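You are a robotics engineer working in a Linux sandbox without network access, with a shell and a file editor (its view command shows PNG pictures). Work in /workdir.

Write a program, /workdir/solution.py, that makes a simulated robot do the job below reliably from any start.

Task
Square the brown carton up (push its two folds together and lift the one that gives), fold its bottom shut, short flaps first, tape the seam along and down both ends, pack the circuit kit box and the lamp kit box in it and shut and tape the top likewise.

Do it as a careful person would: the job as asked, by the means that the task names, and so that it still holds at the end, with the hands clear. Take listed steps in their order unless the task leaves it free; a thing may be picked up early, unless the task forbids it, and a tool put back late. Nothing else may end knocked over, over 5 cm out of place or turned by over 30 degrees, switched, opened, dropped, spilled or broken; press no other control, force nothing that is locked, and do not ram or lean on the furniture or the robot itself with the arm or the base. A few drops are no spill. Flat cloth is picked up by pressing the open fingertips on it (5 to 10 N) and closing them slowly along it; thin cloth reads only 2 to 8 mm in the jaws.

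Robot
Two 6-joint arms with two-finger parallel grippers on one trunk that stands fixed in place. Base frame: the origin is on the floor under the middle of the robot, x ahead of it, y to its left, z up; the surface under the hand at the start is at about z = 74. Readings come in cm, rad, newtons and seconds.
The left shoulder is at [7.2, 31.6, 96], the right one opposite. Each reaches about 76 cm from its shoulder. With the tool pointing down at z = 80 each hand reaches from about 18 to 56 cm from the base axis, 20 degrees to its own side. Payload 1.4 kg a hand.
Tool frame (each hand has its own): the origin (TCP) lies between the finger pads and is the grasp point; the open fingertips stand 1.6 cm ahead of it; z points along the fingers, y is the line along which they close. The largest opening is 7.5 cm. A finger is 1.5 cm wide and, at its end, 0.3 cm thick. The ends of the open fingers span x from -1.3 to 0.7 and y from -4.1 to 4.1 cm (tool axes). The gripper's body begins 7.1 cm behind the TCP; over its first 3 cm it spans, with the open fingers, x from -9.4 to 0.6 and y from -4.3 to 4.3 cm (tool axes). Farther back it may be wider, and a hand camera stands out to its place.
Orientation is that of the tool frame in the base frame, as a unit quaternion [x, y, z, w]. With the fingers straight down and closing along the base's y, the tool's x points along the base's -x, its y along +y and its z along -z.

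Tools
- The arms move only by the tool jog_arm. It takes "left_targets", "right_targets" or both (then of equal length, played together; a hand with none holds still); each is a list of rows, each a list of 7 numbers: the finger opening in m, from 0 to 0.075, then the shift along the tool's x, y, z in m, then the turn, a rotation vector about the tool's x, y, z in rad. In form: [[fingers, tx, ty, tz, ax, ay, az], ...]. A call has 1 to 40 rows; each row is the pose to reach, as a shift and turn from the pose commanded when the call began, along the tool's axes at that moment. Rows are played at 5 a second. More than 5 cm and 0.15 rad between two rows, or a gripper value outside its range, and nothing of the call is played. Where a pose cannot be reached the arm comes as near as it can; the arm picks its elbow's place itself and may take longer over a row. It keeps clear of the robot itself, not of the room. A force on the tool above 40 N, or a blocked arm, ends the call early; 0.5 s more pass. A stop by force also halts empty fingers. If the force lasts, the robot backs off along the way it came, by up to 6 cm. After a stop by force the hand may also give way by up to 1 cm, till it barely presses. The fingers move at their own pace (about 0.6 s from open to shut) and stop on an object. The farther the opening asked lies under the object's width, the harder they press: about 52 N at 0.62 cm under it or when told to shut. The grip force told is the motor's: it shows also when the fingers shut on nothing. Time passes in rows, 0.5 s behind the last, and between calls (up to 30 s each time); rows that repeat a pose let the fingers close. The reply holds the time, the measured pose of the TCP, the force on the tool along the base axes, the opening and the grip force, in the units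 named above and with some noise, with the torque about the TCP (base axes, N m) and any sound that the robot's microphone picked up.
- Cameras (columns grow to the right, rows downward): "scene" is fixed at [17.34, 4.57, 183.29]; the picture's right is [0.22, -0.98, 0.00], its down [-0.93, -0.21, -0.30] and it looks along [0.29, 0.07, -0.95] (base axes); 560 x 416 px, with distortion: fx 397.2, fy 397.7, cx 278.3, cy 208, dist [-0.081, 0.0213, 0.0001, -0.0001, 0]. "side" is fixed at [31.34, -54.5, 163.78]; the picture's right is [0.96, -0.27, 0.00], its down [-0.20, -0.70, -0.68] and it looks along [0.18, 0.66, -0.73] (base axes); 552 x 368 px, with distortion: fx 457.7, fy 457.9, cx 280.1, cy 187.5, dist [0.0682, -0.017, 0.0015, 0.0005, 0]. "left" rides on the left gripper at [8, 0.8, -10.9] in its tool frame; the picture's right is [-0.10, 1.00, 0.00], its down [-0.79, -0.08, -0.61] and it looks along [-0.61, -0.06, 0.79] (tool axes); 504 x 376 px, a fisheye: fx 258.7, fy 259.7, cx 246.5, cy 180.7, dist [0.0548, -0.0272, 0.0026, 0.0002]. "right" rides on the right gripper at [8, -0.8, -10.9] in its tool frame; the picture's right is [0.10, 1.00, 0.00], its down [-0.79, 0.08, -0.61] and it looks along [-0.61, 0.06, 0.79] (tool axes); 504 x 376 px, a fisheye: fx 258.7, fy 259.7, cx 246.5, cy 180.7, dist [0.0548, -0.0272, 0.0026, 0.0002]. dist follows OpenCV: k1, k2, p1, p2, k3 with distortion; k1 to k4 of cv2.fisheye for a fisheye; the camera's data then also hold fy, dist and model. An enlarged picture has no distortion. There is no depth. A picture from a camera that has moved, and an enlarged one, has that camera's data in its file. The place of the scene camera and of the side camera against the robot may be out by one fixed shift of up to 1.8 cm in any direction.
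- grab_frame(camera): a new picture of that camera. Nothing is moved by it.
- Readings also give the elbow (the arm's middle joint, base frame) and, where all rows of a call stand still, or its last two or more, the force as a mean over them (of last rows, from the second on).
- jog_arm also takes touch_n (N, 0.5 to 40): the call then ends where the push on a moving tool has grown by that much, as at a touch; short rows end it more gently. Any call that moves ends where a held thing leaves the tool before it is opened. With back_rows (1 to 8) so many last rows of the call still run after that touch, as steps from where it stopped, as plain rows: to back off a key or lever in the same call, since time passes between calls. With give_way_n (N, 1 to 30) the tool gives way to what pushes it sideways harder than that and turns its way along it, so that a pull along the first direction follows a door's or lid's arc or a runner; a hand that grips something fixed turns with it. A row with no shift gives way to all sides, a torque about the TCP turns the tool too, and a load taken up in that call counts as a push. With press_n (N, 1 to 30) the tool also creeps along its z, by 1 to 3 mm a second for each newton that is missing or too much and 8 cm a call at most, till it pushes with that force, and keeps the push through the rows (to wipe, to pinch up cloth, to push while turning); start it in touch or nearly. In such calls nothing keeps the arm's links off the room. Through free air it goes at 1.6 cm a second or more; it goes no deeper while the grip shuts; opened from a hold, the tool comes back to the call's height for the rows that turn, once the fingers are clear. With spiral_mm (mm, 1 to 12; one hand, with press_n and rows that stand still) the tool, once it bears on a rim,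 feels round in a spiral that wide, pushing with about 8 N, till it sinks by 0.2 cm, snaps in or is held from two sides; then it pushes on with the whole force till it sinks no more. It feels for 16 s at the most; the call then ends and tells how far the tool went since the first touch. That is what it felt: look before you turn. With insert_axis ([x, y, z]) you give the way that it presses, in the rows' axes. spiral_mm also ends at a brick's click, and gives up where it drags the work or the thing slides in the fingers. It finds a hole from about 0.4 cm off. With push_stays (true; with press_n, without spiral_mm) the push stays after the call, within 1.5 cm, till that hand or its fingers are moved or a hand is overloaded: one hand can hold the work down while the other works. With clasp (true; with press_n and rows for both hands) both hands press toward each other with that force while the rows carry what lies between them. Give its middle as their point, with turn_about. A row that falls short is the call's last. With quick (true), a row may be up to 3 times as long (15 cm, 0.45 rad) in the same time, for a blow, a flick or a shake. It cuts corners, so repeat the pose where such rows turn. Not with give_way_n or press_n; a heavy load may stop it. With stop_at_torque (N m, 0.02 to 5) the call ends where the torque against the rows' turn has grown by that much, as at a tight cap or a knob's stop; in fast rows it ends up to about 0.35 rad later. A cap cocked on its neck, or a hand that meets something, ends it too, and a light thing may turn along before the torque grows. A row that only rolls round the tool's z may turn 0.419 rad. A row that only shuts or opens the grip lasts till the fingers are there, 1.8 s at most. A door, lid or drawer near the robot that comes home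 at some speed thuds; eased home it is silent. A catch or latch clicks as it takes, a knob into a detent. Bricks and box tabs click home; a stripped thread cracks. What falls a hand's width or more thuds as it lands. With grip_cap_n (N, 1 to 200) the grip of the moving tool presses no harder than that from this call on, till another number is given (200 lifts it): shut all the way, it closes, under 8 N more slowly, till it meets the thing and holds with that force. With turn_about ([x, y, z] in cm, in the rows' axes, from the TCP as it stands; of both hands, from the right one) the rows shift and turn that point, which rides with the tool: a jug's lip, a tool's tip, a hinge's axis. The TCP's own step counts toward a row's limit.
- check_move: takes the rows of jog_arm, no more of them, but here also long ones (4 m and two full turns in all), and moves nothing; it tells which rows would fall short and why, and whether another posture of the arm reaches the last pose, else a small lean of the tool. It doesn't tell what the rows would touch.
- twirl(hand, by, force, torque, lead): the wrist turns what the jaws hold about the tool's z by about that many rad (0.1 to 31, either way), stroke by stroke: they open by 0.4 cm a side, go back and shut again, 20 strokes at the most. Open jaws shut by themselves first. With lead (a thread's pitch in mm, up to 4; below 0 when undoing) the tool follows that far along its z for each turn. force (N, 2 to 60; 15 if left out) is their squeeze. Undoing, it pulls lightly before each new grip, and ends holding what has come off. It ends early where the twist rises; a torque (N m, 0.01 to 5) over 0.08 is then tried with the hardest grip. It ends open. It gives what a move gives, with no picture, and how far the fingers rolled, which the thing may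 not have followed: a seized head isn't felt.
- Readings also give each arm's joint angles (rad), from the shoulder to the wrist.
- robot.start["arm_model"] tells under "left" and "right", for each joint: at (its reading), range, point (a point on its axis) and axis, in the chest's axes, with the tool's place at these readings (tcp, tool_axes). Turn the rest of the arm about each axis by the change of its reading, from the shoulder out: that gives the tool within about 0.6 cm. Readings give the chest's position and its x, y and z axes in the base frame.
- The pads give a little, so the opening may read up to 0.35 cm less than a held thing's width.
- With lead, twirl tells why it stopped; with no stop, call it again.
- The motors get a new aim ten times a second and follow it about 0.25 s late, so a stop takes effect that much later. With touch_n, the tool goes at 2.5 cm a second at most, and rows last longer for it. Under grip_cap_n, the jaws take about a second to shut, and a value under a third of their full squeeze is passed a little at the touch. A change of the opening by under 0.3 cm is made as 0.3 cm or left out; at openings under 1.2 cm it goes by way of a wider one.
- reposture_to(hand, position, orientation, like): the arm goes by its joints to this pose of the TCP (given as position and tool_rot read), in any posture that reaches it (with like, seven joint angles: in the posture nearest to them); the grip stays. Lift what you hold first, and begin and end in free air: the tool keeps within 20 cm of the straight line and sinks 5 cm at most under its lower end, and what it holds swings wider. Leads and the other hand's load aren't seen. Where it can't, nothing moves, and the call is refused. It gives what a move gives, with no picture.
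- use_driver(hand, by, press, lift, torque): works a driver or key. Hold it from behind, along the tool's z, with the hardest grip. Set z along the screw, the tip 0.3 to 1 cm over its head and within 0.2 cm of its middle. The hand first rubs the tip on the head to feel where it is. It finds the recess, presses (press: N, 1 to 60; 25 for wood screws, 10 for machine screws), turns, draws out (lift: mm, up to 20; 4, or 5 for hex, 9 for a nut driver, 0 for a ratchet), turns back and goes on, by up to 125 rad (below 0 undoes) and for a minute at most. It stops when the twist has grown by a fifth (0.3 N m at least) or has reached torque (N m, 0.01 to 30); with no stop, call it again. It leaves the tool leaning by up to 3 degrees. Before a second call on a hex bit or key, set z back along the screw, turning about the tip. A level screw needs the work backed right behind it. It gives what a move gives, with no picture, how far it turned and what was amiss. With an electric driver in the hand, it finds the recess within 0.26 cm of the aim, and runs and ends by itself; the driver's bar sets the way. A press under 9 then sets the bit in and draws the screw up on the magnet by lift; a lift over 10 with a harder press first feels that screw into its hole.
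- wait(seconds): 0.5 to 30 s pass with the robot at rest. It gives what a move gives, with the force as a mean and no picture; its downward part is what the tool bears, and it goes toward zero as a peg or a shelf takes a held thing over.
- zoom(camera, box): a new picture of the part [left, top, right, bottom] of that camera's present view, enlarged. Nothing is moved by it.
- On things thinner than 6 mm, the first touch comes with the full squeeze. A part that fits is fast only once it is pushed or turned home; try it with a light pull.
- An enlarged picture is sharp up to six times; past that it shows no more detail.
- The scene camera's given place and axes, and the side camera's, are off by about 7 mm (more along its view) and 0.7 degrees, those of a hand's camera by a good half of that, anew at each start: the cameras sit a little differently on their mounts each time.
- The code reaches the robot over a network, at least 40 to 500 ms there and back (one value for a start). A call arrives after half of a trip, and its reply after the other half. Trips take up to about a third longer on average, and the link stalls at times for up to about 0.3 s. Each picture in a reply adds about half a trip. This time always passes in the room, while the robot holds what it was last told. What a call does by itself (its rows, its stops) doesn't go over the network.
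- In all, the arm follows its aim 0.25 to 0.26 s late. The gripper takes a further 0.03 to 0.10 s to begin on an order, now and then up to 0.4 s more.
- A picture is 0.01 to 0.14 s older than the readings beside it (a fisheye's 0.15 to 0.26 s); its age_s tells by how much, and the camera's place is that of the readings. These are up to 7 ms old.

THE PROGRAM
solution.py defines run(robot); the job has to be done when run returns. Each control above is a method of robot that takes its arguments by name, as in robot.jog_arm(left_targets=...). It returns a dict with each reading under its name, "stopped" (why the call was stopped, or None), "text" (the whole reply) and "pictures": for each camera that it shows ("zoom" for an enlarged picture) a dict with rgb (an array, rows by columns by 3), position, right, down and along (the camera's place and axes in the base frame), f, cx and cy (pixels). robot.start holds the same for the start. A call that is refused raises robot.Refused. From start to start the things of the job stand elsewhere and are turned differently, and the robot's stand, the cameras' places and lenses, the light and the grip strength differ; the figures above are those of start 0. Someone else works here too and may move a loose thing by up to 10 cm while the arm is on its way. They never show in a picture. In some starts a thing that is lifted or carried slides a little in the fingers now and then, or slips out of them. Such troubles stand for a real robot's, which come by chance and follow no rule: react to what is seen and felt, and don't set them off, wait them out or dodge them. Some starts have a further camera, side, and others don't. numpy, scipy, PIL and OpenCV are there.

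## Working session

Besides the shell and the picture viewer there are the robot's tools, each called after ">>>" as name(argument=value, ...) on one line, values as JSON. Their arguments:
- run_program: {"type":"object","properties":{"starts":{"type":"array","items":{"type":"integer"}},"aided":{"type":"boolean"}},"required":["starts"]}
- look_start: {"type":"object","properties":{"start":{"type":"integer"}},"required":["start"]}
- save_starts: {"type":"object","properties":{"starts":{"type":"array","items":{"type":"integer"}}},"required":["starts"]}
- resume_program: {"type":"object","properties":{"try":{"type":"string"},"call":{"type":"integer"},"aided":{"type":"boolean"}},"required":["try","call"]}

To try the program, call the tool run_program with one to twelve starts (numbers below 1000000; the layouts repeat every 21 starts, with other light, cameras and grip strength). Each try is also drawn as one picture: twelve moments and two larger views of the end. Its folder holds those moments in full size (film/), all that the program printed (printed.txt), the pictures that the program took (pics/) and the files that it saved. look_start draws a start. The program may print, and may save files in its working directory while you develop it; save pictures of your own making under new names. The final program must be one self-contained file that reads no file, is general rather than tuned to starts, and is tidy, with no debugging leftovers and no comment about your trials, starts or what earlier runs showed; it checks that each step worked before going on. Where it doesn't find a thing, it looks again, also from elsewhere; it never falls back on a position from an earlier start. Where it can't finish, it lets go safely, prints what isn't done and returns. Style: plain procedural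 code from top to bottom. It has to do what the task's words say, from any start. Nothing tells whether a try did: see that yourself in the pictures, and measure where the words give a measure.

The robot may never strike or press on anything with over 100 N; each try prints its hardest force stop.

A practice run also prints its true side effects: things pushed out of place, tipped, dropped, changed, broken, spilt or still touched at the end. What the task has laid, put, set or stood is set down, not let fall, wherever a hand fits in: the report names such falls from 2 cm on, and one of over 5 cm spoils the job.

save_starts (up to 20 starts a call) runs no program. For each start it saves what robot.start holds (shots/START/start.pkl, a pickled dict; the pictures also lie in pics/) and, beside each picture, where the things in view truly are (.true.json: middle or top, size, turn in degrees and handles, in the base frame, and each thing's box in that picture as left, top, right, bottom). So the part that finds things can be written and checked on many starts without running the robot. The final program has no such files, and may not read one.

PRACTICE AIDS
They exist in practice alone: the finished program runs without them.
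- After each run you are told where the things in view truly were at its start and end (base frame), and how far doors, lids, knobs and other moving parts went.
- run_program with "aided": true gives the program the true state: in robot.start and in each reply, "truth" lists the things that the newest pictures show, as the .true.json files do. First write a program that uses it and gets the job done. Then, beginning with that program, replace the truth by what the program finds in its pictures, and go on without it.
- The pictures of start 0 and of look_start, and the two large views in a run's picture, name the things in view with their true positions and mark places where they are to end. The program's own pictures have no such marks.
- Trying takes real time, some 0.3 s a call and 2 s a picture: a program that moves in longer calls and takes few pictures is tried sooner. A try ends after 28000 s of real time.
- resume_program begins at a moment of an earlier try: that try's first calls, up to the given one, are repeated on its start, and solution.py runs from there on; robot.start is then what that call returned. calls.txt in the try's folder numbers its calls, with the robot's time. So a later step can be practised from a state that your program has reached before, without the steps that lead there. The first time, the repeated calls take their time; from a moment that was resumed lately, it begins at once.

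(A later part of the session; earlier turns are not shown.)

```bash
cd /workdir; cat src/motion.py; cat src/dev.py; cat mk.sh; cat dry.py; cat last.sh
```

```text
# ---------------------------------------------------------------- moving

STATE = {}
NO_PUSH = (np.zeros(3), np.array([0.0, 0.0, 1.6]))


def note(reply):
    """Keep the readings of a reply."""
    STATE["heard"] = STATE.get("heard", "") + str(reply.get("heard") or "")
    for hand, arm in ARM.items():
        if hand + "_position" in reply:
            arm["read"] = frame(reply[hand + "_position"], Rotation.from_quat(reply[hand + "_tool_rot"]).as_matrix())
            arm["q"] = joints(hand, arm["read"])[0]
            arm["pose"] = true_pose(hand, arm["q"])
            arm["force"] = np.array(reply[hand + "_force"])
            arm["gap"] = reply[hand + "_finger_gap"]
    return reply


def call(name, **arguments):
    return note(getattr(STATE["robot"], name)(**arguments))


def adopt(hand):
    """Take the measured pose as the commanded one."""
    arm = ARM[hand]
    arm.update(sent=arm["read"], aim=arm["pose"], trim=np.zeros(6), lead=np.zeros(6), push=NO_PUSH)


def resync(hand, T=None):
    """Give the controller an absolute pose, so that what it was told last is known again."""
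    arm = ARM[hand]
    T = arm["pose"] if T is None else T
    carried = lead(hand, T, *NO_PUSH)
    sent = chain(hand, np.clip(reading_for(hand, T)[0] + carried, LOW, HIGH))[2]
    call("reposture_to", hand=hand, position=sent[:3, 3].tolist(), orientation=Rotation.from_matrix(sent[:3, :3]).as_quat().tolist())
    arm.update(sent=sent, aim=T, trim=np.zeros(6), lead=carried, push=NO_PUSH)


def lead(hand, T, force, spot):
    """How far each soft joint has to be told beyond its place to bear its load and to exert a force with a spot of the tool."""
    P, A, _ = chain(hand, joints(hand, T)[0])
    weight, centre = ARM[hand]["load"]
    return (torques(P, A, force, at(T, spot)) + torques(P, A, weight * UP, at(T, centre))) / STIFF


def lag(hand):
    """How far each joint is from where the aim needs it, leaving out the direction in which the tool pushes."""
    arm = ARM[hand]
    force, spot = arm["push"]
    along = force / max(np.linalg.norm(force), 1e-9)
    short = along * (along @ (at(arm["pose"], spot) - at(arm["aim"], spot)))
    return reading_for(hand, frame(short) @ arm["aim"])[0] - arm["q"]


def move(left=None, right=None, step=3.0, turn=0.12, hold=0, fresh=False, learn=(), **options):
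    """Move one hand or both through waypoints; tell why the move was stopped, if it was.

    A waypoint is a pose, (pose, opening), (pose, opening, force) or (pose, opening, force, spot of the tool that exerts
    it); an opening of None stays as it is. The hands reach their n-th waypoints together. The hands named in learn add
    their present lag to a trim of their joints, which lasts until a move is fresh.
    """
    ways = {hand: way if isinstance(way, list) else [way] for hand, way in zip(HANDS, (left, right)) if way is not None}
    count = max(map(len, ways.values()))
    knots = {}
    for hand, way in ways.items():
        arm = ARM[hand]
        trim = np.clip(arm["trim"] + lag(hand), -0.2, 0.2) if hand in learn else arm["trim"]
        knots[hand] = [{key: arm[key] for key in ("aim", "grip", "lead", "trim")}]
        for i, point in enumerate(way + way[-1:] * (count - len(way))):
            point = point if isinstance(point, tuple) else (point,)
            pose, grip, force, spot = point + (None, *NO_PUSH)[len(point) - 1:]
            knots[hand].append({"aim": pose, "grip": knots[hand][-1]["grip"] if grip is None else grip, "push": (force, spot),
                                "lead": lead(hand, pose, force, spot), "trim": trim * (1 - fresh * (i + 1) / count)})
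    path = {hand: [] for hand in knots}
    for i in range(count):
        parts = 1
        for a, b in (k[i:i + 2] for k in knots.values()):
            far, angle = apart(a["aim"], b["aim"])
            more = np.abs(a["lead"] + a["trim"] - b["lead"] - b["trim"]) @ [50, 50, 40, 25, 18, 5]
            parts = max(parts, int(np.ceil((far + more / 3) / step)), int(np.ceil((angle + more / 25) / turn)))
        for hand, k in knots.items():
            for s in np.arange(1, parts + 1) / parts:
                row = {key: k[i][key] + s * (k[i + 1][key] - k[i][key]) for key in ("grip", "lead", "trim")}
                row.update(aim=blend(k[i]["aim"], k[i + 1]["aim"], s), push=k[i + 1]["push"])
                row["sent"] = chain(hand, np.clip(reading_for(hand, row["aim"])[0] + row["lead"] + row["trim"], LOW, HIGH))[2]
                path[hand].append(row)
    for rows in path.values():
        rows += rows[-1:] * hold
    return play(path, options)


def play(path, options):
    """Send the rows of a path, in as many calls as it takes."""
    done, total = 0, len(next(iter(path.values())))
    while done < total:
        targets, first = {}, {hand: {key: ARM[hand][key] for key in rows[0]} for hand, rows in path.items()}
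        for hand, rows in path.items():
            steps = [(row["grip"], inv(ARM[hand]["sent"]) @ row["sent"]) for row in rows[done:done + 40]]
            targets[hand + "_targets"] = [[float(np.clip(grip, 0, 7.5)) / 100, *(D[:3, 3] / 100).tolist(), *turn_of(D).tolist()] for grip, D in steps]
        stopped = call("jog_arm", **targets, **options)["stopped"]
        if not stopped:
            done = min(done + 40, total)
            for hand, rows in path.items():
                ARM[hand].update(rows[done - 1])
            continue
        found = re.search(r"row (\d+)", stopped)
        reached = min(done + (int(found.group(1)) if found else 1), total)
        for hand, rows in path.items():
            arm = ARM[hand]
            line = [first[hand]] + rows[done:reached]
            passed = [blend(a["sent"], b["sent"], s) for a, b in zip(line, line[1:]) for s in np.linspace(0, 1, 6)]
            sent = min(passed, key=lambda T: np.dot(apart(T, arm["read"]), [1, 10]))
            if "measured one" in stopped and (len(path) == 1 or hand + " hand" in stopped):
                sent = arm["read"]
            arm.update(sent=sent, aim=true_pose(hand, joints(hand, sent)[0]), trim=np.zeros(6), lead=np.zeros(6), push=NO_PUSH, grip=rows[reached - 1]["grip"])
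        if "held thing left" not in stopped:
            return stopped
        done = reached
    return None


def miss(hand):
    """How far the tool is from its aim."""
    return ARM[hand]["pose"][:3, 3] - ARM[hand]["aim"][:3, 3]


def settle(*hands, rounds=3, within=0.15):
    """Trim the joints until the tools are at their aims."""
    for _ in range(rounds):
        ways = {}
        for hand in hands:
            arm = ARM[hand]
            if np.dot(apart(arm["pose"], true_pose(hand, arm["q"] + lag(hand))), [1, 6]) > within:
                ways[hand] = (arm["aim"], None, *arm["push"])
        if not ways or move(**ways, step=1.0, hold=1, learn=hands):
            break


def shifted(hand, by):
    return frame(by) @ ARM[hand]["aim"]



import time, pickle, builtins, os
np.set_printoptions(precision=2, suppress=True, linewidth=150)
LOG = open("log.txt", "a"); DRY = bool(os.environ.get("DRY"))
def print(*a): builtins.print(*a, file=LOG, flush=True)
S = STATE; KEPT = ("ARM", "MOUNT", "TINT", "PLACE", "SHAPES")
def f1(v, n=1): return ",".join(f"{x:.{n}f}" for x in v)
def seen(r):
    if "truth" in r:
        S.setdefault("truth", {}).update({t["name"]: t for t in r["truth"]})
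        if r.get("pictures"): S["seen"] = {t["name"] for t in r["truth"]}
_begin, _call, _play, _find, _calibrate, _look = begin, call, play, find, calibrate, look
def begin(robot):
    if RESUME:
        import base64
        st = pickle.loads(base64.b64decode(RESUME))
        for k in KEPT: globals()[k].update(st.pop(k))
        for k in list(PLACE):
            if k not in st["placed"]: del PLACE[k]
        S.update(st, robot=robot)
        if not DRY: note(robot.start)
    else: S.update(n=0); _begin(robot)
    seen(robot.start)
def record():
    with open("states.pkl", "ab") as f: pickle.dump({**{k: v for k, v in S.items() if k != "robot"}, **{k: globals()[k] for k in KEPT}, "placed": list(PLACE)}, f)
def call(name, **kw):
    record(); S["n"] += 1
    r = _call(name, **kw); seen(r)
    for h in HANDS:
        if h + "_ft_torque" in r: ARM[h]["torque"] = np.array(r[h + "_ft_torque"])
    if r.get("heard") and "rip" not in str(r["heard"]): print(f"[{S['n']}] heard", r["heard"])
    if r.get("stopped") and "as was asked" not in r["stopped"]: print(f"[{S['n']}] STOP", r["stopped"][:150])
    return r
def play(path, options):
    for h, rows in path.items():
        m = min(margin(h, r["aim"]) for r in rows); c = min(clear(h, r["aim"], r["grip"], [b for n in PLACE if n not in ("carton", S.get("busy")) for b in boxes_of(n)]) for r in rows)
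        if m < 4 or c < 0.3: print(f"!! [{S['n']}] {h} margin {m:.1f} clear {c:.1f}", np.degrees(reading_for(h, min((r["aim"] for r in rows), key=lambda T: margin(h, T)))[0]).round())
    n = len(next(iter(path.values())))
    g = min(hand_gap(a["sent"], b["sent"], a["grip"], b["grip"]) for a, b in zip(*(path.get(h, [ARM[h]] * n) for h in HANDS)))
    if g < 3.8: print(f"!! [{S['n']}] hands {g:.1f}")
    return _play(path, options)
def find(name, hands=HANDS):
    if DRY: return placed(*PLACE[name])
    n = S["n"]; old = PLACE.get(name); T = _find(name, hands)
    if S["n"] - n > 1 and old is not None: print(f"[{S['n']}] find {name} took {S['n'] - n} calls", f1(old), "->", f1(PLACE[name]))
    return T
def look(*a, **k): return None if DRY else _look(*a, **k)
def calibrate():
    if DRY:
        L = pickle.load(open("/workdir/layouts.pkl", "rb"))[int(os.environ["DRY"]) % 21]; PLACE.update(L["places"]); S["room"] = L["room"]; park(*HANDS); return
    _calibrate(); print(f"[{S['n']}] calibrated", *(f1(np.degrees(ARM[h]["zero"])) for h in HANDS), *map(f1, PLACE.values()))
    if "brown carton back wall" in S.get("truth", {}):
        b = S["truth"]["brown carton back wall"]; y = np.degrees(np.arctan2(b["axis"][1], b["axis"][0])) + 90
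        S["G"] = placed(*PLACE["carton"]) @ frame([7.5, 0, 0], rot("z", .55)) @ inv(placed(*b["centre"][:2], y))
def mine(p): return at(S.get("G", np.eye(4)), p)
def show(tag="", hands=HANDS):
    out = f"[{S['n']}] {tag} "
    for h in hands:
        h = {"l": "left", "r": "right"}.get(h, h); a = ARM[h]
        out += f"{h[0].upper()} {f1(a['pose'][:3,3])} e{f1(miss(h))}/{np.degrees(apart(a['pose'],a['aim'])[1]):.0f} F{f1(a['force'],0)} g{a['gap']:.1f} "
    print(out)
def parts(tag=""):
    T = S.get("truth", {})
    if "brown carton" not in T: return
    g = lambda n: f"{T['brown carton ' + n]['now']:.0f}" if 'brown carton ' + n in S.get("seen", T) else "-"
    c = T["brown carton"]
    print(f"[{S['n']}] {tag}", f"c {f1(cframe()[0])} y{c['yaw']:.0f} t{c['tilt']}", "wall", g("right wall"), g("left wall"),
          *(e[0] + "(lrfb) " + " ".join(g(f"{s} {e} flap") for s in ("left", "right", "front", "back")) for e in ("bottom", "top")))
def cframe():
    a, b = S["truth"]["brown carton"], S["truth"]["brown carton back wall"]
    return mine((np.array(a["centre"]) + b["centre"]) / 2), a["yaw"]
def snap(tag="", P=None, rad=24):
    if not DRY: look("scene", bounds("carton")[0][:3, 3] if P is None else P, rad); parts(tag)
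def gun_true(W):
    g = S["truth"]["red tape gun"]; c, h = (at(inv(W), mine(p)) for p in (g["centre"], g["handles"][0]))
    d = h - c; l = np.degrees(np.arctan2(d[0], d[2])) - 9.8; G = gun_at(np.eye(4), 0, 0, l)
    r = c - at(G, [-14.15, 5.2, 0]); r[1] = c[1] - d[1] * 14.15 / 9.3
    m = inv(W) @ ARM["right"]["pose"] @ inv(GRASP)
    return f"roller true {f1(r)} l{l:.0f} read {f1(m[:3,3])} l{np.degrees(np.arctan2(-m[0,0],-m[2,0])):.0f}"
#!/bin/bash
python3 - "$@" <<'P'
import sys,pickle,base64,os
a=sys.argv[1:]; res=None
if len(a)>1:
    with open(a[1]+'/states.pkl','rb') as f:
        while True:
            try: st=pickle.load(f)
            except EOFError: break
            if st['n']==int(a[2]): res=base64.b64encode(pickle.dumps(st)).decode()
    assert res
src=''.join(open('src/'+f).read() for f in open('src/ORDER').read().split())+open(a[0]).read()
src+=f'\nRESUME={res!r}\n_run=run\ndef run(robot):\n    try: _run(robot)\n    finally: record()\n'
compile(src,'solution.py','exec'); open('solution.py','w').write(src)
P
st=${2##*start}; [ -z "$NODRY" ] && timeout 300 python3 dry.py ${st:-${ST:-2}} 2>&1 | tail -${DN:-25}
import runpy,numpy as np,pickle,json,glob,os,sys,builtins
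os.makedirs('/tmp/dry',exist_ok=True); os.chdir('/tmp/dry'); open('log.txt','w').close(); open('states.pkl','w').close()
os.environ["DRY"]=sys.argv[1]; g={}; exec(open('/workdir/solution.py').read(),g)
st=sys.argv[1]
start=pickle.load(open(f'/workdir/shots/{st}/start.pkl','rb'))
start['truth']=[t for f in glob.glob(f'/workdir/shots/{st}/pics/*.true.json') for t in json.load(open(f))['things']]
class Fake:
    class Refused(Exception): pass
    def __getattr__(s,n):
        def f(**k):
            out={}
            for h,a in g['ARM'].items():
                T=a['sent']
                if h+'_targets' in k:
                    rows=np.array([[0]*7]+k[h+'_targets']); Ds=[g['twist'](np.r_[r[1:4]*100,r[4:]]) for r in rows]; T=T@Ds[-1]
                    for A,B in zip(Ds,Ds[1:]):
                        d,an=g['apart'](A,B)
                        if d>5 or an>.15: builtins.print('!! row too long',g['S']['n'],h,round(d,1),round(an,2))
                out.update({h+'_position':T[:3,3],h+'_tool_rot':g['Rotation'].from_matrix(T[:3,:3]).as_quat(),h+'_finger_gap':a['grip']})
            return {**out,**{k:v for k,v in start.items() if 'joint' in k or 'force' in k},'stopped':None,'text':'','pictures':{**start['pictures'],'zoom':start['pictures']['scene']}}
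        return f
r=Fake(); r.start=start
g['print']=lambda *a: builtins.print(*a) if str(a[0]).startswith('!!') or 'margin' in map(str,a) else None
g['run'](r); builtins.print('dry ok, calls to',g['S']['n'])
#!/bin/bash
d=$(ls -d runs/* | tail -1); echo $d; cat $d/log.txt $d/printed.txt 2>/dev/null; tail -1 $d/calls.txt
python3 mont.py v/a.jpg ${1:-3} ${2:-480} $(ls $d/pics/*.png | tail -${3:-6})
```

```bash
cd /workdir; cat src/sight.py
```

```text
# ---------------------------------------------------------------- seeing

MOUNT = {camera: np.eye(4) for camera in ("left", "right", "scene")}
TINT = {}
GREEN = np.array([-0.21, -0.145])
COLOUR = {"card": (0.22, -0.33), "yellow": (0.1, -0.9), "purple": (0.4, 0.33), "red": (0.8, -0.1), "orange": (0.35, -0.85)}
WIDE = np.array([[400.0, 0, 560], [0, 400, 340], [0, 0, 1]])
GRID = np.mgrid[15:105:0.5, -75:75:0.5].transpose(1, 2, 0)
PARK = (24, 48, 99, 0, 85, 0)
VIEWS = [(30, 28, 103, -35, 20, -100), (45, 12, 95, -100, 20, -100), (45, 18, 90, -95, 58, 0), (55, 30, 90, 20, 40, -70),
         (27, 17, 90, 15, 60, 25), (48, 15, 95, -5, 20, 100), (45, 12, 90, -40, 20, 100), (25, 20, 90, -10, 80, 90)]


def block(low, high):
    """The six faces of a cuboid."""
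    cube = [np.roll([s, a, b], k) for k in range(3) for s in (-1, 1) for a, b in ((-1, -1), (-1, 1), (1, 1), (1, -1))]
    return (np.add(low, high) + np.reshape(cube, (6, 4, 3)) * np.subtract(high, low)) / 2


def drum(x, y, radius, low, high):
    """The faces of an upright cylinder."""
    half = radius * np.tan(np.pi / 16)
    return np.vstack([at(frame([x, y, 0], rot("z", a)), block([-radius, -half, low], [radius, half, high])) for a in np.arange(0, 180, 22.5)])


KIT = block([-7.95, -2.35, 0], [7.95, 2.35, 6.45])
SHAPES = {
    "carton": {"card": np.vstack([block([-18.4, -12.7, 0], [3.5, 12.7, 0.35]), block([3.5, -12.45, 0.3], [18.4, 12.45, 0.7]),
                                       block([-18.4, -12.45, 0.35], [-3.5, 12.45, 0.8]), block([-3.5, -12.7, 0.9], [18.4, 12.7, 1.25])])},
    "circuit kit box": {"purple": KIT},
    "lamp kit box": {"yellow": KIT},
    "tape gun": {"orange": drum(-10.7, 6.2, 5.3, 0.6, 5.4), "red": block([-29.5, 2.6, 1.4], [-16.8, 4.6, 4.5])},
}
PLACE = {}


def placed(x, y, yaw, z=0.0):
    return frame([x, y, TABLE + z], rot("z", yaw))


def place_of(T):
    return np.array([T[0, 3], T[1, 3], np.degrees(np.arctan2(T[1, 0], T[0, 0]))])


def moved(shape, place):
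    return [(colour, at(placed(*place), faces)) for colour, faces in shape.items()]


def mirrored(hand, x, y, z, heading, down, roll):
    """A pose that is written for the left hand, for either hand."""
    side = 1 if hand == "left" else -1
    return frame([x, side * y, z], tool(side * heading, down, side * roll))


def lens(shot):
    return np.array([[shot["f"], 0, shot["cx"]], [0, shot.get("fy", shot["f"]), shot["cy"]], [0, 0, 1]])


def given_pose(shot):
    return frame(shot["position"], Rotation.from_matrix(np.column_stack([shot["right"], shot["down"], shot["along"]])).as_matrix())


def eye(picture):
    """Where the camera of a picture truly stood."""
    camera = picture["camera"]
    carrier = true_pose(camera, picture["q"]) if camera in HANDS else np.eye(4)
    return carrier @ picture["seat"] @ MOUNT[camera]


def project(picture, points):
    p = at(inv(picture["eye"]), points) @ picture["lens"].T
    return np.clip(p[..., :2] / np.maximum(p[..., 2:], 1e-3), -1e4, 1e4)


def look(camera="scene", centre=None, reach=25.0):
    """A new picture without distortion: of a hand's camera, of the whole scene, or of the scene round a point."""
    if camera in HANDS:
        shot = call("grab_frame", camera=camera)["pictures"][camera]
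        rgb = cv2.fisheye.undistortImage(shot["rgb"], lens(shot), np.array(shot["dist"], float), Knew=WIDE, new_size=(1120, 700))
        picture = {"rgb": rgb, "lens": WIDE, "seat": inv(ARM[camera]["read"]) @ given_pose(shot), "q": ARM[camera]["q"]}
    else:
        whole = STATE["scene"]
        box = size = np.array([0, 0, *whole["size"]])
        if centre is not None:
            middle = project({"eye": given_pose(whole), "lens": lens(whole)}, centre)
            half = whole["f"] * reach / np.linalg.norm(np.subtract(centre, whole["position"]))
            middle = np.clip(middle, half / 2, size[2:] - half / 2)
            box = np.clip(np.r_[middle - half, middle + half], 0, np.tile(size[2:], 2))
        shot = call("zoom", camera=camera, box=[int(b) for b in box])["pictures"]["zoom"]
        picture = {"rgb": shot["rgb"], "lens": lens(shot), "seat": given_pose(shot)}
    logs = np.log(cv2.GaussianBlur(picture["rgb"].astype(np.float32), (0, 0), 1.0) + 4)
    picture.update(camera=camera, chroma=logs[..., ::2] - logs[..., 1:2])
    picture["eye"] = eye(picture)
    return picture


def learn_tints(pictures):
    """Each camera's colour cast, from how it shows the green table."""
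    for camera in {p["camera"] for p in pictures}:
        colours = np.vstack([p["chroma"][::4, ::4][p["rgb"][::4, ::4, 1] > 45] for p in pictures if p["camera"] == camera])
        TINT[camera] = np.median(colours[colours[:, 0] < np.percentile(colours[:, 0], 8) + 0.06], axis=0) - GREEN


def likeness(picture, colour):
    """+1 where a picture shows a colour, -1 where it shows the table, 0 elsewhere."""
    if colour not in picture:
        axis = np.array(COLOUR[colour]) - GREEN
        x = picture["chroma"] - TINT[picture["camera"]] - GREEN
        along, beside = x @ (axis / (axis @ axis)), x @ unit([axis[1], -axis[0]])
        near = (np.abs(beside) < 0.11 + 0.12 * np.clip(along, 0, 2) * np.linalg.norm(axis)) & (along < 2) & (picture["rgb"].max(2) > 12)
        picture[colour] = (np.clip(2 * along - 1, -1, 1) * near).astype(np.float32)
    return picture[colour]


def sample(picture, colour, points):
    """The likeness to a colour that a picture shows at a two-dimensional array of points."""
    return cv2.remap(likeness(picture, colour), project(picture, points).astype(np.float32), None, cv2.INTER_LINEAR)


def top_view(picture, colour, height):
    return sample(picture, colour, np.dstack([GRID, np.full(GRID.shape[:2], TABLE + height)]))


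def search(pictures, shape, yaws):
    """The place on the table where the footprint of a shape suits the pictures best."""
    views = {colour: sum(top_view(p, colour, 0.7 * faces[..., 2].max()) for p in pictures) for colour, faces in shape.items()}
    best = (-np.inf,)
    for yaw in yaws:
        score = 0
        for colour, faces in moved(shape, (0, 0, yaw)):
            inside = np.zeros((129, 129), np.float32)
            for quad in faces:
                cv2.fillConvexPoly(inside, np.rint(2 * quad[:, 1::-1] + 64).astype(np.int32), 1)
            ring = cv2.dilate(inside, np.ones((9, 9))) - inside
            score = score + cv2.filter2D(views[colour], -1, inside / inside.sum() - 0.5 * ring / ring.sum(), borderType=cv2.BORDER_CONSTANT)
        best = max(best, (score.max(), *GRID.reshape(-1, 2)[score.argmax()], yaw))
    return np.array(best[1:])


def dots(faces):
    """Points along the sides of faces."""
    s = np.linspace(0.05, 0.95, 10)[:, None, None, None]
    return (faces * (1 - s) + np.roll(faces, -1, axis=1) * s).reshape(-1, 3)


def outline(picture, colour, faces, reach):
    """The dots of some faces that are seen on their outline, the outward normals there, how far out the outline is seen
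    (in pixels) and how many dots should be seen."""
    corners, points = project(picture, faces), project(picture, dots(faces))
    size = np.array(picture["rgb"].shape[1::-1])
    ahead = (at(inv(picture["eye"]), faces)[..., 2] > 3).all(1)
    mask = np.zeros(size[::-1], np.float32)
    for quad in corners[ahead]:
        cv2.fillConvexPoly(mask, (16 * quad).astype(np.int32), 1, shift=4)
    side = np.roll(corners, -1, axis=1) - corners
    normal = side[..., ::-1] * [1, -1] / (np.linalg.norm(side, axis=2, keepdims=True) + 1e-9)
    normal *= np.sign((normal * (corners - corners.mean(1, keepdims=True))).sum(2, keepdims=True)) * ahead[:, None, None]
    normal = np.tile(normal.reshape(-1, 2), (10, 1))

    def profile(image, index, steps):
        xy = (points[index, None] + normal[index, None] * steps[:, None]).astype(np.float32)
        return cv2.remap(image, xy, None, cv2.INTER_LINEAR) if len(index) else xy[..., 0]

    index = np.flatnonzero(((points > 2) & (points < size - 3)).all(1) & normal.any(1))
    index = index[profile(mask, index, np.array([1.5, 5.0])).max(1) < 0.3]
    index = index[np.unique((points[index] // 7) @ [1, 1000], return_index=True)[1]]
    sums = np.pad(profile(likeness(picture, colour), index, np.arange(-reach - 5, reach + 5) + 0.5).cumsum(1), ((0, 0), (1, 0)))
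    inner, outer = sums[:, 5:-5] - sums[:, :-10], sums[:, 10:] - sums[:, 5:-5]
    best = (inner - outer - 0.02 * np.abs(np.arange(-reach, reach + 1))).argmax(1)
    inner, outer = inner[np.arange(len(best)), best], outer[np.arange(len(best)), best]
    seen = (inner > 1.8) & (outer < -1.8)
    return index[seen], normal[index[seen]], (best - reach + (inner + outer) / 2)[seen], len(index)


def fit(pictures, model, guess, spread, reaches=(40, 25, 15, 8, 5)):
    """Fit the numbers of a model, which gives colours and faces, to the outlines in some pictures.

    Gives the numbers, their uncertainties and the share of the outlines that is seen where the model has it.
    """
    values, spread = np.array(guess, float), np.array(spread, float)

    def across(values, found):
        points = [dots(faces) for _, faces in model(values)]
        return np.concatenate([(project(p, P[f[0]]) * f[1]).sum(1) for (p, P), f in zip(itertools.product(pictures, points), found)])

    for reach in reaches:
        found = [outline(p, *part, reach) for p, part in itertools.product(pictures, model(values))]
        off, now = np.concatenate([f[2] for f in found]), across(values, found)
        J = 100 * np.array([across(values + d, found) - now for d in np.diag(spread / 100)]).T
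        change = np.zeros(len(values))
        for _ in range(5):
            weighted = J.T * 0.15 / ((reach / 5) ** 2 + (off - J @ change) ** 2)
            doubt = np.linalg.inv(weighted @ J + np.eye(len(values)))
            change = doubt @ (weighted @ off - (values - guess) / spread)
        values += change * spread
    model(values)
    return values, np.sqrt(np.diag(doubt)) * spread, np.sum(np.abs(off - J @ change) < 2.5) / max(1, sum(f[3] for f in found))


def locate(pictures, shape, guess):
    """The place of a shape near a guess, or None if the pictures do not bear it out."""
    place, doubt, share = fit(pictures, lambda v: moved(shape, v), guess, [5, 5, 15])
    return place if share > 0.25 and (doubt < [0.2, 0.2, 1.2]).all() else None


def survey(picture):
    """Map how far each place on the table is from its edge, or from anything on it but the things of the job."""
    free = (top_view(picture, "card", 0) < -0.3).astype(np.uint8)
    taken, lens_at = np.zeros_like(free), picture["eye"][:3, 3]
    for name, place in PLACE.items():
        points = np.vstack([faces for _, faces in moved(SHAPES[name], place)]).reshape(-1, 3) - lens_at
        shadow = lens_at + points * (TABLE - lens_at[2]) / points[:, 2:]
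        cv2.fillConvexPoly(taken, cv2.convexHull(np.rint(2 * (shadow[:, :2] - GRID[0, 0])[:, ::-1]).astype(np.int32)), 1)
    table = cv2.fillConvexPoly(np.zeros_like(free), cv2.convexHull(cv2.findNonZero(cv2.erode(free, np.ones((5, 5))))), 1)
    free = cv2.medianBlur(free | cv2.dilate(taken, np.ones((5, 5))) & cv2.dilate(table, np.ones((5, 5))), 5)
    STATE["room"] = (cv2.distanceTransform(free, cv2.DIST_L2, 5) - cv2.distanceTransform(1 - free, cv2.DIST_L2, 5)) / 2


def rim(T, x, y):
    """Points round a level rectangle with these half sizes."""
    return at(T, [[a * x, b * y, 0] for a in (-1, -0.5, 0, 0.5, 1) for b in (-1, 0, 1)])


def room(points):
    """How far the outermost of some points is inside the free part of the table."""
    index = np.clip(np.rint(2 * (points[:, :2] - GRID[0, 0])).astype(int), 0, np.array(GRID.shape[:2]) - 1)
    return STATE["room"][index[:, 0], index[:, 1]].min()


def set_errors(errors, pictures):
    """Put errors into the model: per arm those of its joints, stand and camera, then the scene camera's and the table's height."""
    for hand, e in zip(HANDS, errors[:36].reshape(2, 3, 6)):
        ARM[hand].update(zero=e[0].copy(), stand=frame(BASE[hand] + errors[42] * UP) @ twist(e[1]) @ frame(-BASE[hand]))
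        MOUNT[hand] = twist(e[2])
    MOUNT["scene"] = twist(errors[36:42])
    for picture in pictures:
        picture["eye"] = eye(picture)


def adjust(pictures, names):
    """Fit the errors of the arms and cameras, and the places of some things, to the pictures."""
    def model(values):
        set_errors(values[:43], pictures)
        return [part for name, place in zip(names, values[43:].reshape(-1, 3)) for part in moved(SHAPES[name], place)]

    arm = [0.045] * 6 + [0.5, 0.5, 0.3, 0.007, 0.007, 0.002] + [0.3] * 3 + [0.008] * 3
    spread = arm * 2 + [1.3] * 3 + [0.014] * 3 + [0.7] + [4, 4, 8] * len(names)
    values, _, share = fit(pictures, model, np.r_[np.zeros(43), np.ravel([PLACE[name] for name in names])], spread, (80, 50, 30, 20, 12, 8, 5, 4))
    PLACE.update(zip(names, values[43:].reshape(-1, 3)))
    return share


# ---------------------------------------------------------------- getting about

class Stuck(Exception):
    """A step could not be done."""


def bounds(name, place=None):
    """The pose and half sizes of the box round a thing."""
    points = np.vstack(list(SHAPES[name].values())).reshape(-1, 3)
    low, high = points.min(0), points.max(0)
    return placed(*(PLACE[name] if place is None else place)) @ frame((low + high) / 2), (high - low) / 2


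def boxes_of(name):
    if name != "tape gun":
        return [bounds(name)]
    parts = (([-10.7, 6.2], [4.9, 4.9]), ([-22, 3.6], [7.5, 1.2]), ([-4, 1.5], [5.5, 3]))
    return [(placed(*PLACE[name]) @ frame([*middle, 2.9]), np.array([*half, 2.9])) for middle, half in parts]


def obstacles(*but):
    return [box for name in PLACE if name not in but for box in boxes_of(name)]


def distance(points, boxes):
    """How far the nearest of some points is from the nearest of some boxes."""
    return min([np.inf] + [gap_to(np.c_[points, np.zeros(len(points))], *box).min() for box in boxes])


def raised(hand, T, by):
    """A pose lifted by that much, or as near to it as the arm gets."""
    return true_pose(hand, np.clip(reading_for(hand, frame(by * UP) @ T)[0], LOW + 0.1, HIGH - 0.1)) if by else T


def travel(left=None, right=None, but=()):
    """Bring hands to (pose, opening) through free air, over whatever stands in the way."""
    ways = {}
    for hand, goal in zip(HANDS, (left, right)):
        if goal is not None:
            (B, opening), A, routes = goal, ARM[hand]["aim"], []
            for up, down in sorted(itertools.product((0, 4, 9, 15), repeat=2), key=sum):
                route = [raised(hand, A, up)] + swing(hand, raised(hand, A, up), raised(hand, B, down), 8)
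                routes.append((min(clear(hand, T, max(opening, ARM[hand]["grip"]), obstacles(*but)) for T in route), route))
                if routes[-1][0] > 2.5:
                    break
            route = max(routes, key=lambda r: r[0])[1]
            ways[hand] = [route[0]] + [(T, opening) for T in route[1:] + [B]]
    return move(**ways, step=4.2, turn=0.125, hold=1, fresh=True)


def park(*hands):
    travel(**{hand: (mirrored(hand, *PARK), 0) for hand in hands})


def find(name, hands=HANDS):
    """Look for a thing: where it was, then all over the table, then with the given hands out of the way and through their cameras."""
    shape, yaws = SHAPES[name], np.arange(-180, 180 if name == "tape gun" else 0, 6)
    last = PLACE.get(name)
    for stage in range(4):
        if stage == 0 and last is not None:
            box, half = bounds(name)
            place = locate([look("scene", box[:3, 3], np.linalg.norm(half) + 7)], shape, last)
        else:
            pictures = []
            if stage == 3:
                for view in VIEWS[2:5]:
                    travel(**{hand: (raised(hand, mirrored(hand, *view), 4), 0) for hand in hands})
                    pictures += [look(hand) for hand in hands]
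            if stage >= 2 and hands:
                park(*hands)
            guess = search(pictures + [look()], shape, yaws)
            box, half = bounds(name, guess)
            place = locate(pictures + [look("scene", box[:3, 3], np.linalg.norm(half) + 7)], shape, guess)
        if place is not None:
            if name != "tape gun":
                place[2] += 180 * np.round(((-90 if last is None else last[2]) - place[2]) / 180)
            PLACE[name] = place
            return placed(*place)
    raise Stuck(f"the {name} is not to be seen")


def calibrate():
    """Find the things, and the errors of the arms and cameras, by looking at the things from many sides."""
    names = ["carton", "circuit kit box", "lamp kit box"]
    park(*HANDS)
    for _ in range(3):
        pictures = [look()]
        learn_tints(pictures)
        for name in names:
            pictures.append(look("scene", find(name)[:3, 3], 26 if name == "carton" else 16))
        for views in zip(VIEWS, VIEWS[::-1]):
            move(**{hand: swing(hand, ARM[hand]["aim"], mirrored(hand, *view), 6) for hand, view in zip(HANDS, views)}, step=4.5, turn=0.14, hold=2)
            pictures += [look(hand) for hand in HANDS]
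        park(*HANDS)
        before = [PLACE[name] for name in names]
        if max(np.abs(at(find(name), [8, 0, 0]) - at(placed(*place), [8, 0, 0])).max() for name, place in zip(names, before)) > 0.6:
            continue
        learn_tints(pictures)
        share = adjust(pictures, names)
        for hand, arm in ARM.items():
            arm.update(pose=true_pose(hand, arm["q"]), aim=true_pose(hand, joints(hand, arm["sent"])[0]))
        if share > 0.3:
            gun = locate(pictures, SHAPES["tape gun"], search(pictures, SHAPES["tape gun"], range(-180, 180, 6)))
            PLACE["tape gun"] = gun if gun is not None else place_of(find("tape gun"))
            survey(pictures[0])
            return
    raise Stuck("the cameras do not agree on where the things are")


def begin(robot):
    whole = robot.start["pictures"]["scene"]
    STATE.update(robot=robot, scene={**whole, "rgb": None, "size": whole["rgb"].shape[1::-1]})
    note(robot.start)
    for hand in HANDS:
        adopt(hand)
        ARM[hand]["grip"] = ARM[hand]["gap"]
```

```bash
cd /workdir; cat e45.py; echo ------; cat e46.py; echo ------; cat old/e13.py; echo -----; sed -n 400,420p runs/037_start2/solution.py
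```

```text
def run(robot):
    begin(robot); calibrate(); C=find('carton'); parts('start')
    def tips(C,h,f=0): return {hand:(C@tip([k*13,-3,h],tool(90+k*45,48,k*90)),0,-f*UP) for hand,k in zip(HANDS,(-1,1))}
    D=placed(48,1,-85)
    travel(**{h:v[:2] for h,v in tips(C,4).items()})
    move(**tips(C,1.5),step=1,hold=1); settle(*HANDS,rounds=1); show('near')
    move(**tips(C,.8,10),step=.5,hold=2); show('pressed')
    for s in (.33,.66,1):
        move(**tips(blend(C,D,s),.8,10),step=1,hold=1,learn=HANDS); show('drag'); snap()
    settle(*HANDS); show('drag')
    move(**tips(D,4),step=1,fresh=True); park(*HANDS); find('carton'); print(PLACE['carton']); parts()
------
def backstop(C,x,h,f=0): return C@tip([x,-2,h],tool(35,48,-90),(-.9,0,1.6)),0,f*C[:3,0],np.array([0,0,1.6])
OUTER=np.array([.6,-3.75,1.6])
def cage(C,x,h,b,push=(0,0)): return C@tip([x,-2,h],rot("y",b)@tool(90,75),OUTER),7.5,C[:3,:3]@[-push[0],0,-push[1]],OUTER
def arc(C,a,push):
    t=np.radians(a); return cage(C,3.2+15*np.cos(t)+.3*np.sin(t),.7+15*np.sin(t)-1.8,15,push)
def run(robot):
    begin(robot); C=find('carton')
    def tell(tag):
        l,r=at(inv(C)@ARM['left']['pose'],[-.9,0,1.6]),at(inv(C)@ARM['right']['pose'],OUTER)
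        print(tag,'L',f1(l,2),'R',f1(r,2),'d',round(np.linalg.norm(l-r),2),'F',f1(ARM['left']['force']@C[:3,:3],0),f1(ARM['right']['force']@C[:3,:3],0))
    travel(left=backstop(C,-20,3)[:2],right=cage(C,20,4,10)[:2])
    move(left=backstop(C,-19.5,.7),right=cage(C,19.5,1.2,10),step=1,hold=1); settle(*HANDS,rounds=1)
    move(left=backstop(C,-18.8,.35),right=cage(C,18.8,.9,10),step=.5,hold=1); settle(*HANDS,within=.08); tell('near')
    move(left=backstop(C,-18.4,.35,6),right=cage(C,18.4,.9,10,(6,0)),step=.3,hold=2); tell('touch')
    move(left=backstop(C,-18.4,.35,18),right=cage(C,18.4,.9,10,(18,0)),step=.4,hold=2); tell('squeeze'); snap()
    move(left=backstop(C,-18.4,.35,25),right=cage(C,18.1,3.5,10,(25,2)),step=.4,hold=2); tell('lift'); snap()
    move(left=backstop(C,-18.4,.35,25),right=cage(C,16.9,7,10,(25,4)),step=.4,hold=2); tell('lift'); snap(); snap('',None,24)
    for a,f in ((45,14),(65,10),(85,8),(100,7)):
        move(left=backstop(C,-18.4,.35,f),right=[arc(C,b,(f,f*.4)) for b in (a-10,a)],step=.8,hold=1); tell(a); snap()
    move(left=[backstop(C,-21,1.5),backstop(C,-26,9),backstop(C,-28,18)],right=arc(C,100,(3,8)),fresh=True); tell('left'); snap()
    for a in (118,135):
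        move(right=[arc(C,b,(3,8)) for b in (a-9,a)],step=.8,hold=2); tell(a); snap()
    move(right=[frame((135-b)*.06*UP)@arc(C,b,(0,0))[0] for b in (125,110,95,80)]+[frame(8*UP)@arc(C,75,(0,0))[0]],step=1.5,fresh=True); snap('end')
------
def run(robot):
    begin(robot); snap('scene'); S['truth']['brown carton'].update(centre=[44.2,-.6,74.2],yaw=-101); C=carton()@frame([0,0,7.65]); u,v=C[:3,0],C[:3,1]; parts()
    move(left=frame([35,32,103],tool(-20,60)),right=frame([*S['cmd']['right'][:2,3],100],S['cmd']['right'][:3,:3]))
    G=frame([0,-9,7.65],tool(120,0,-90))
    P=C@frame([0,-9,7.65],rot([1,0,0],-20)@tool(120,0,-90)); back=frame(-v*6+UP*.8)@P
    move(right=[frame([32,-12,102],tool(15,35,-60)),frame(UP*6)@back,back],grip={'right':4},hold=2); show('before','r')
    move(right=P,step=1.5,hold=1); move(right=frame(UP*2)@P,grip={'right':1.5},step=.7,hold=1); parts()
    move(right=frame(UP*6)@P,grip={'right':0},step=1,hold=2); show('pinch','r'); parts()
    D=frame([40,-3,74+12.55],rot(UP,-90)@rot([1,0,0],-90)); C=S['cmd']['right']@inv(G)
    way=[frame(UP*(4*np.sin(np.pi*s)**.5+1.5*s))@blend(C,D,s)@G for s in np.linspace(0.05,1,12)]
    report('turn','right',way)
    move(right=way[:6],hold=1); parts(); move(right=way[6:],hold=2); show('turned','r'); parts(); snap('side',[42,0,86],28)
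    move(right=D@G,step=.5,hold=2); show('down','r'); parts()
    move(grip={'right':3},hold=2); move(right=shift('right',[-2,-3,7])); snap('scene',[42,0,90],26); parts()
    C=carton(); c=np.array(S['truth']['brown carton back wall']['centre'])/2+C[:3,3]/2; u=C[:3,0]
    if c[2]<85: c=D[:3,3]; u=D[:3,0]
    c[2]=86.55; print(c,u)
    def P(h,a,r=6):
        n=-u if h=='right' else u; a=np.radians(a)
        return tip(c-n*11+UP*5.05+r*(UP*np.cos(a)+n*np.sin(a))+.5*(UP*np.sin(a)-n*np.cos(a)),aim(n*.5-UP*.866,x=-UP))
    for h in HANDS: report('fold',h,[P(h,a) for a in (-20,45,90,135)])
    move(**{h:[frame(UP*6)@P(h,-20),P(h,-20)] for h in HANDS},grip={h:0 for h in HANDS})
    for top in (45,90,110,135):
        move(**{h:[P(h,a) for a in np.linspace(0,top,12)] for h in HANDS},hold=2); show(f'to {top}'); parts()
        if top==90: snap('side',c+UP*5,24)
        move(**{h:[P(h,a) for a in np.linspace(top,-5,10)] for h in HANDS},hold=2); parts()
    call('wait',seconds=10); parts()
    snap('scene',c+UP*5,24); snap('side',c+UP*5,24)
-----
    return frame([c[0],c[1],z],rot("z",y))
def ang(n): return S['truth']['brown carton '+n]['now']
def report(tag,h,Ts,gap=0,obst=()):
    print(tag,h[0],'margin',round(min(margin(h,T) for T in Ts)),'clear',round(min(clear(h,T,gap,obst) for T in Ts),1))
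def gun_at(W,s,h,lean,side=0):
    l=np.radians(lean)
    return W@frame([s,side,h],aimed([0,1,0],[-np.sin(l),0,-np.cos(l)]))
def gun_grasp(p,flip=0,along=-19.5): return frame([along,3.6,0],tool(0,p,180*flip))
def fold_long(W,W2):
    def A(W,s,h,b,g,x0): return (W@tip([s,7.45-x0,h],rot("x",b)@tool(180,60),np.array([.6,g/2+.15,1.6])),g)
    def B(s,y,h,p=55): return W@tip([s,y,h],tool(8,p),np.array([.6,0,1.6]))
    move(left=[B(-9,-2,6),B(-6,-2,4)],right=[A(W,13,5,30,7.5,1.3),A(W,7,4,30,7.5,1.3)],hold=1)
    move(left=B(-6,-2,-.3),right=A(W,6,-.8,30,7.5,1.3),step=1,hold=2); show('down'); parts()
    move(right=[A(W,6,h,b,g,x) for h,b,g,x in ((-.8,38,5.5,.8),(-.8,46,3.5,.5),(-.5,48,2.0,.4),(-.2,48,1.3,.4),(0,48,0,.3))],turn=.04,hold=3); show('b'); parts()
    G=inv(W)@ARM['right']['aim']
    move(left=[B(-9,-2,4),B(-16,-2,8),frame([42,22,W[2,3]+8],tool(-60,35))])
    move(right=[blend(W,W2,s)@G for s in np.linspace(0,1,6)],hold=2); settle('right'); show('yawed','r'); snap('scene',W2[:3,3],26); parts()
    W=W2
    def K(s,y,h): return tip(at(W,[s,y,h]),tool(-75,10,-90))
    move(left=[K(5,-14,0),K(5,-9,-2.5)]); move(left=K(5,-7.2,-2.5),step=1,hold=1)
    def O(a,r,b,g,dz=0,s=6):
```

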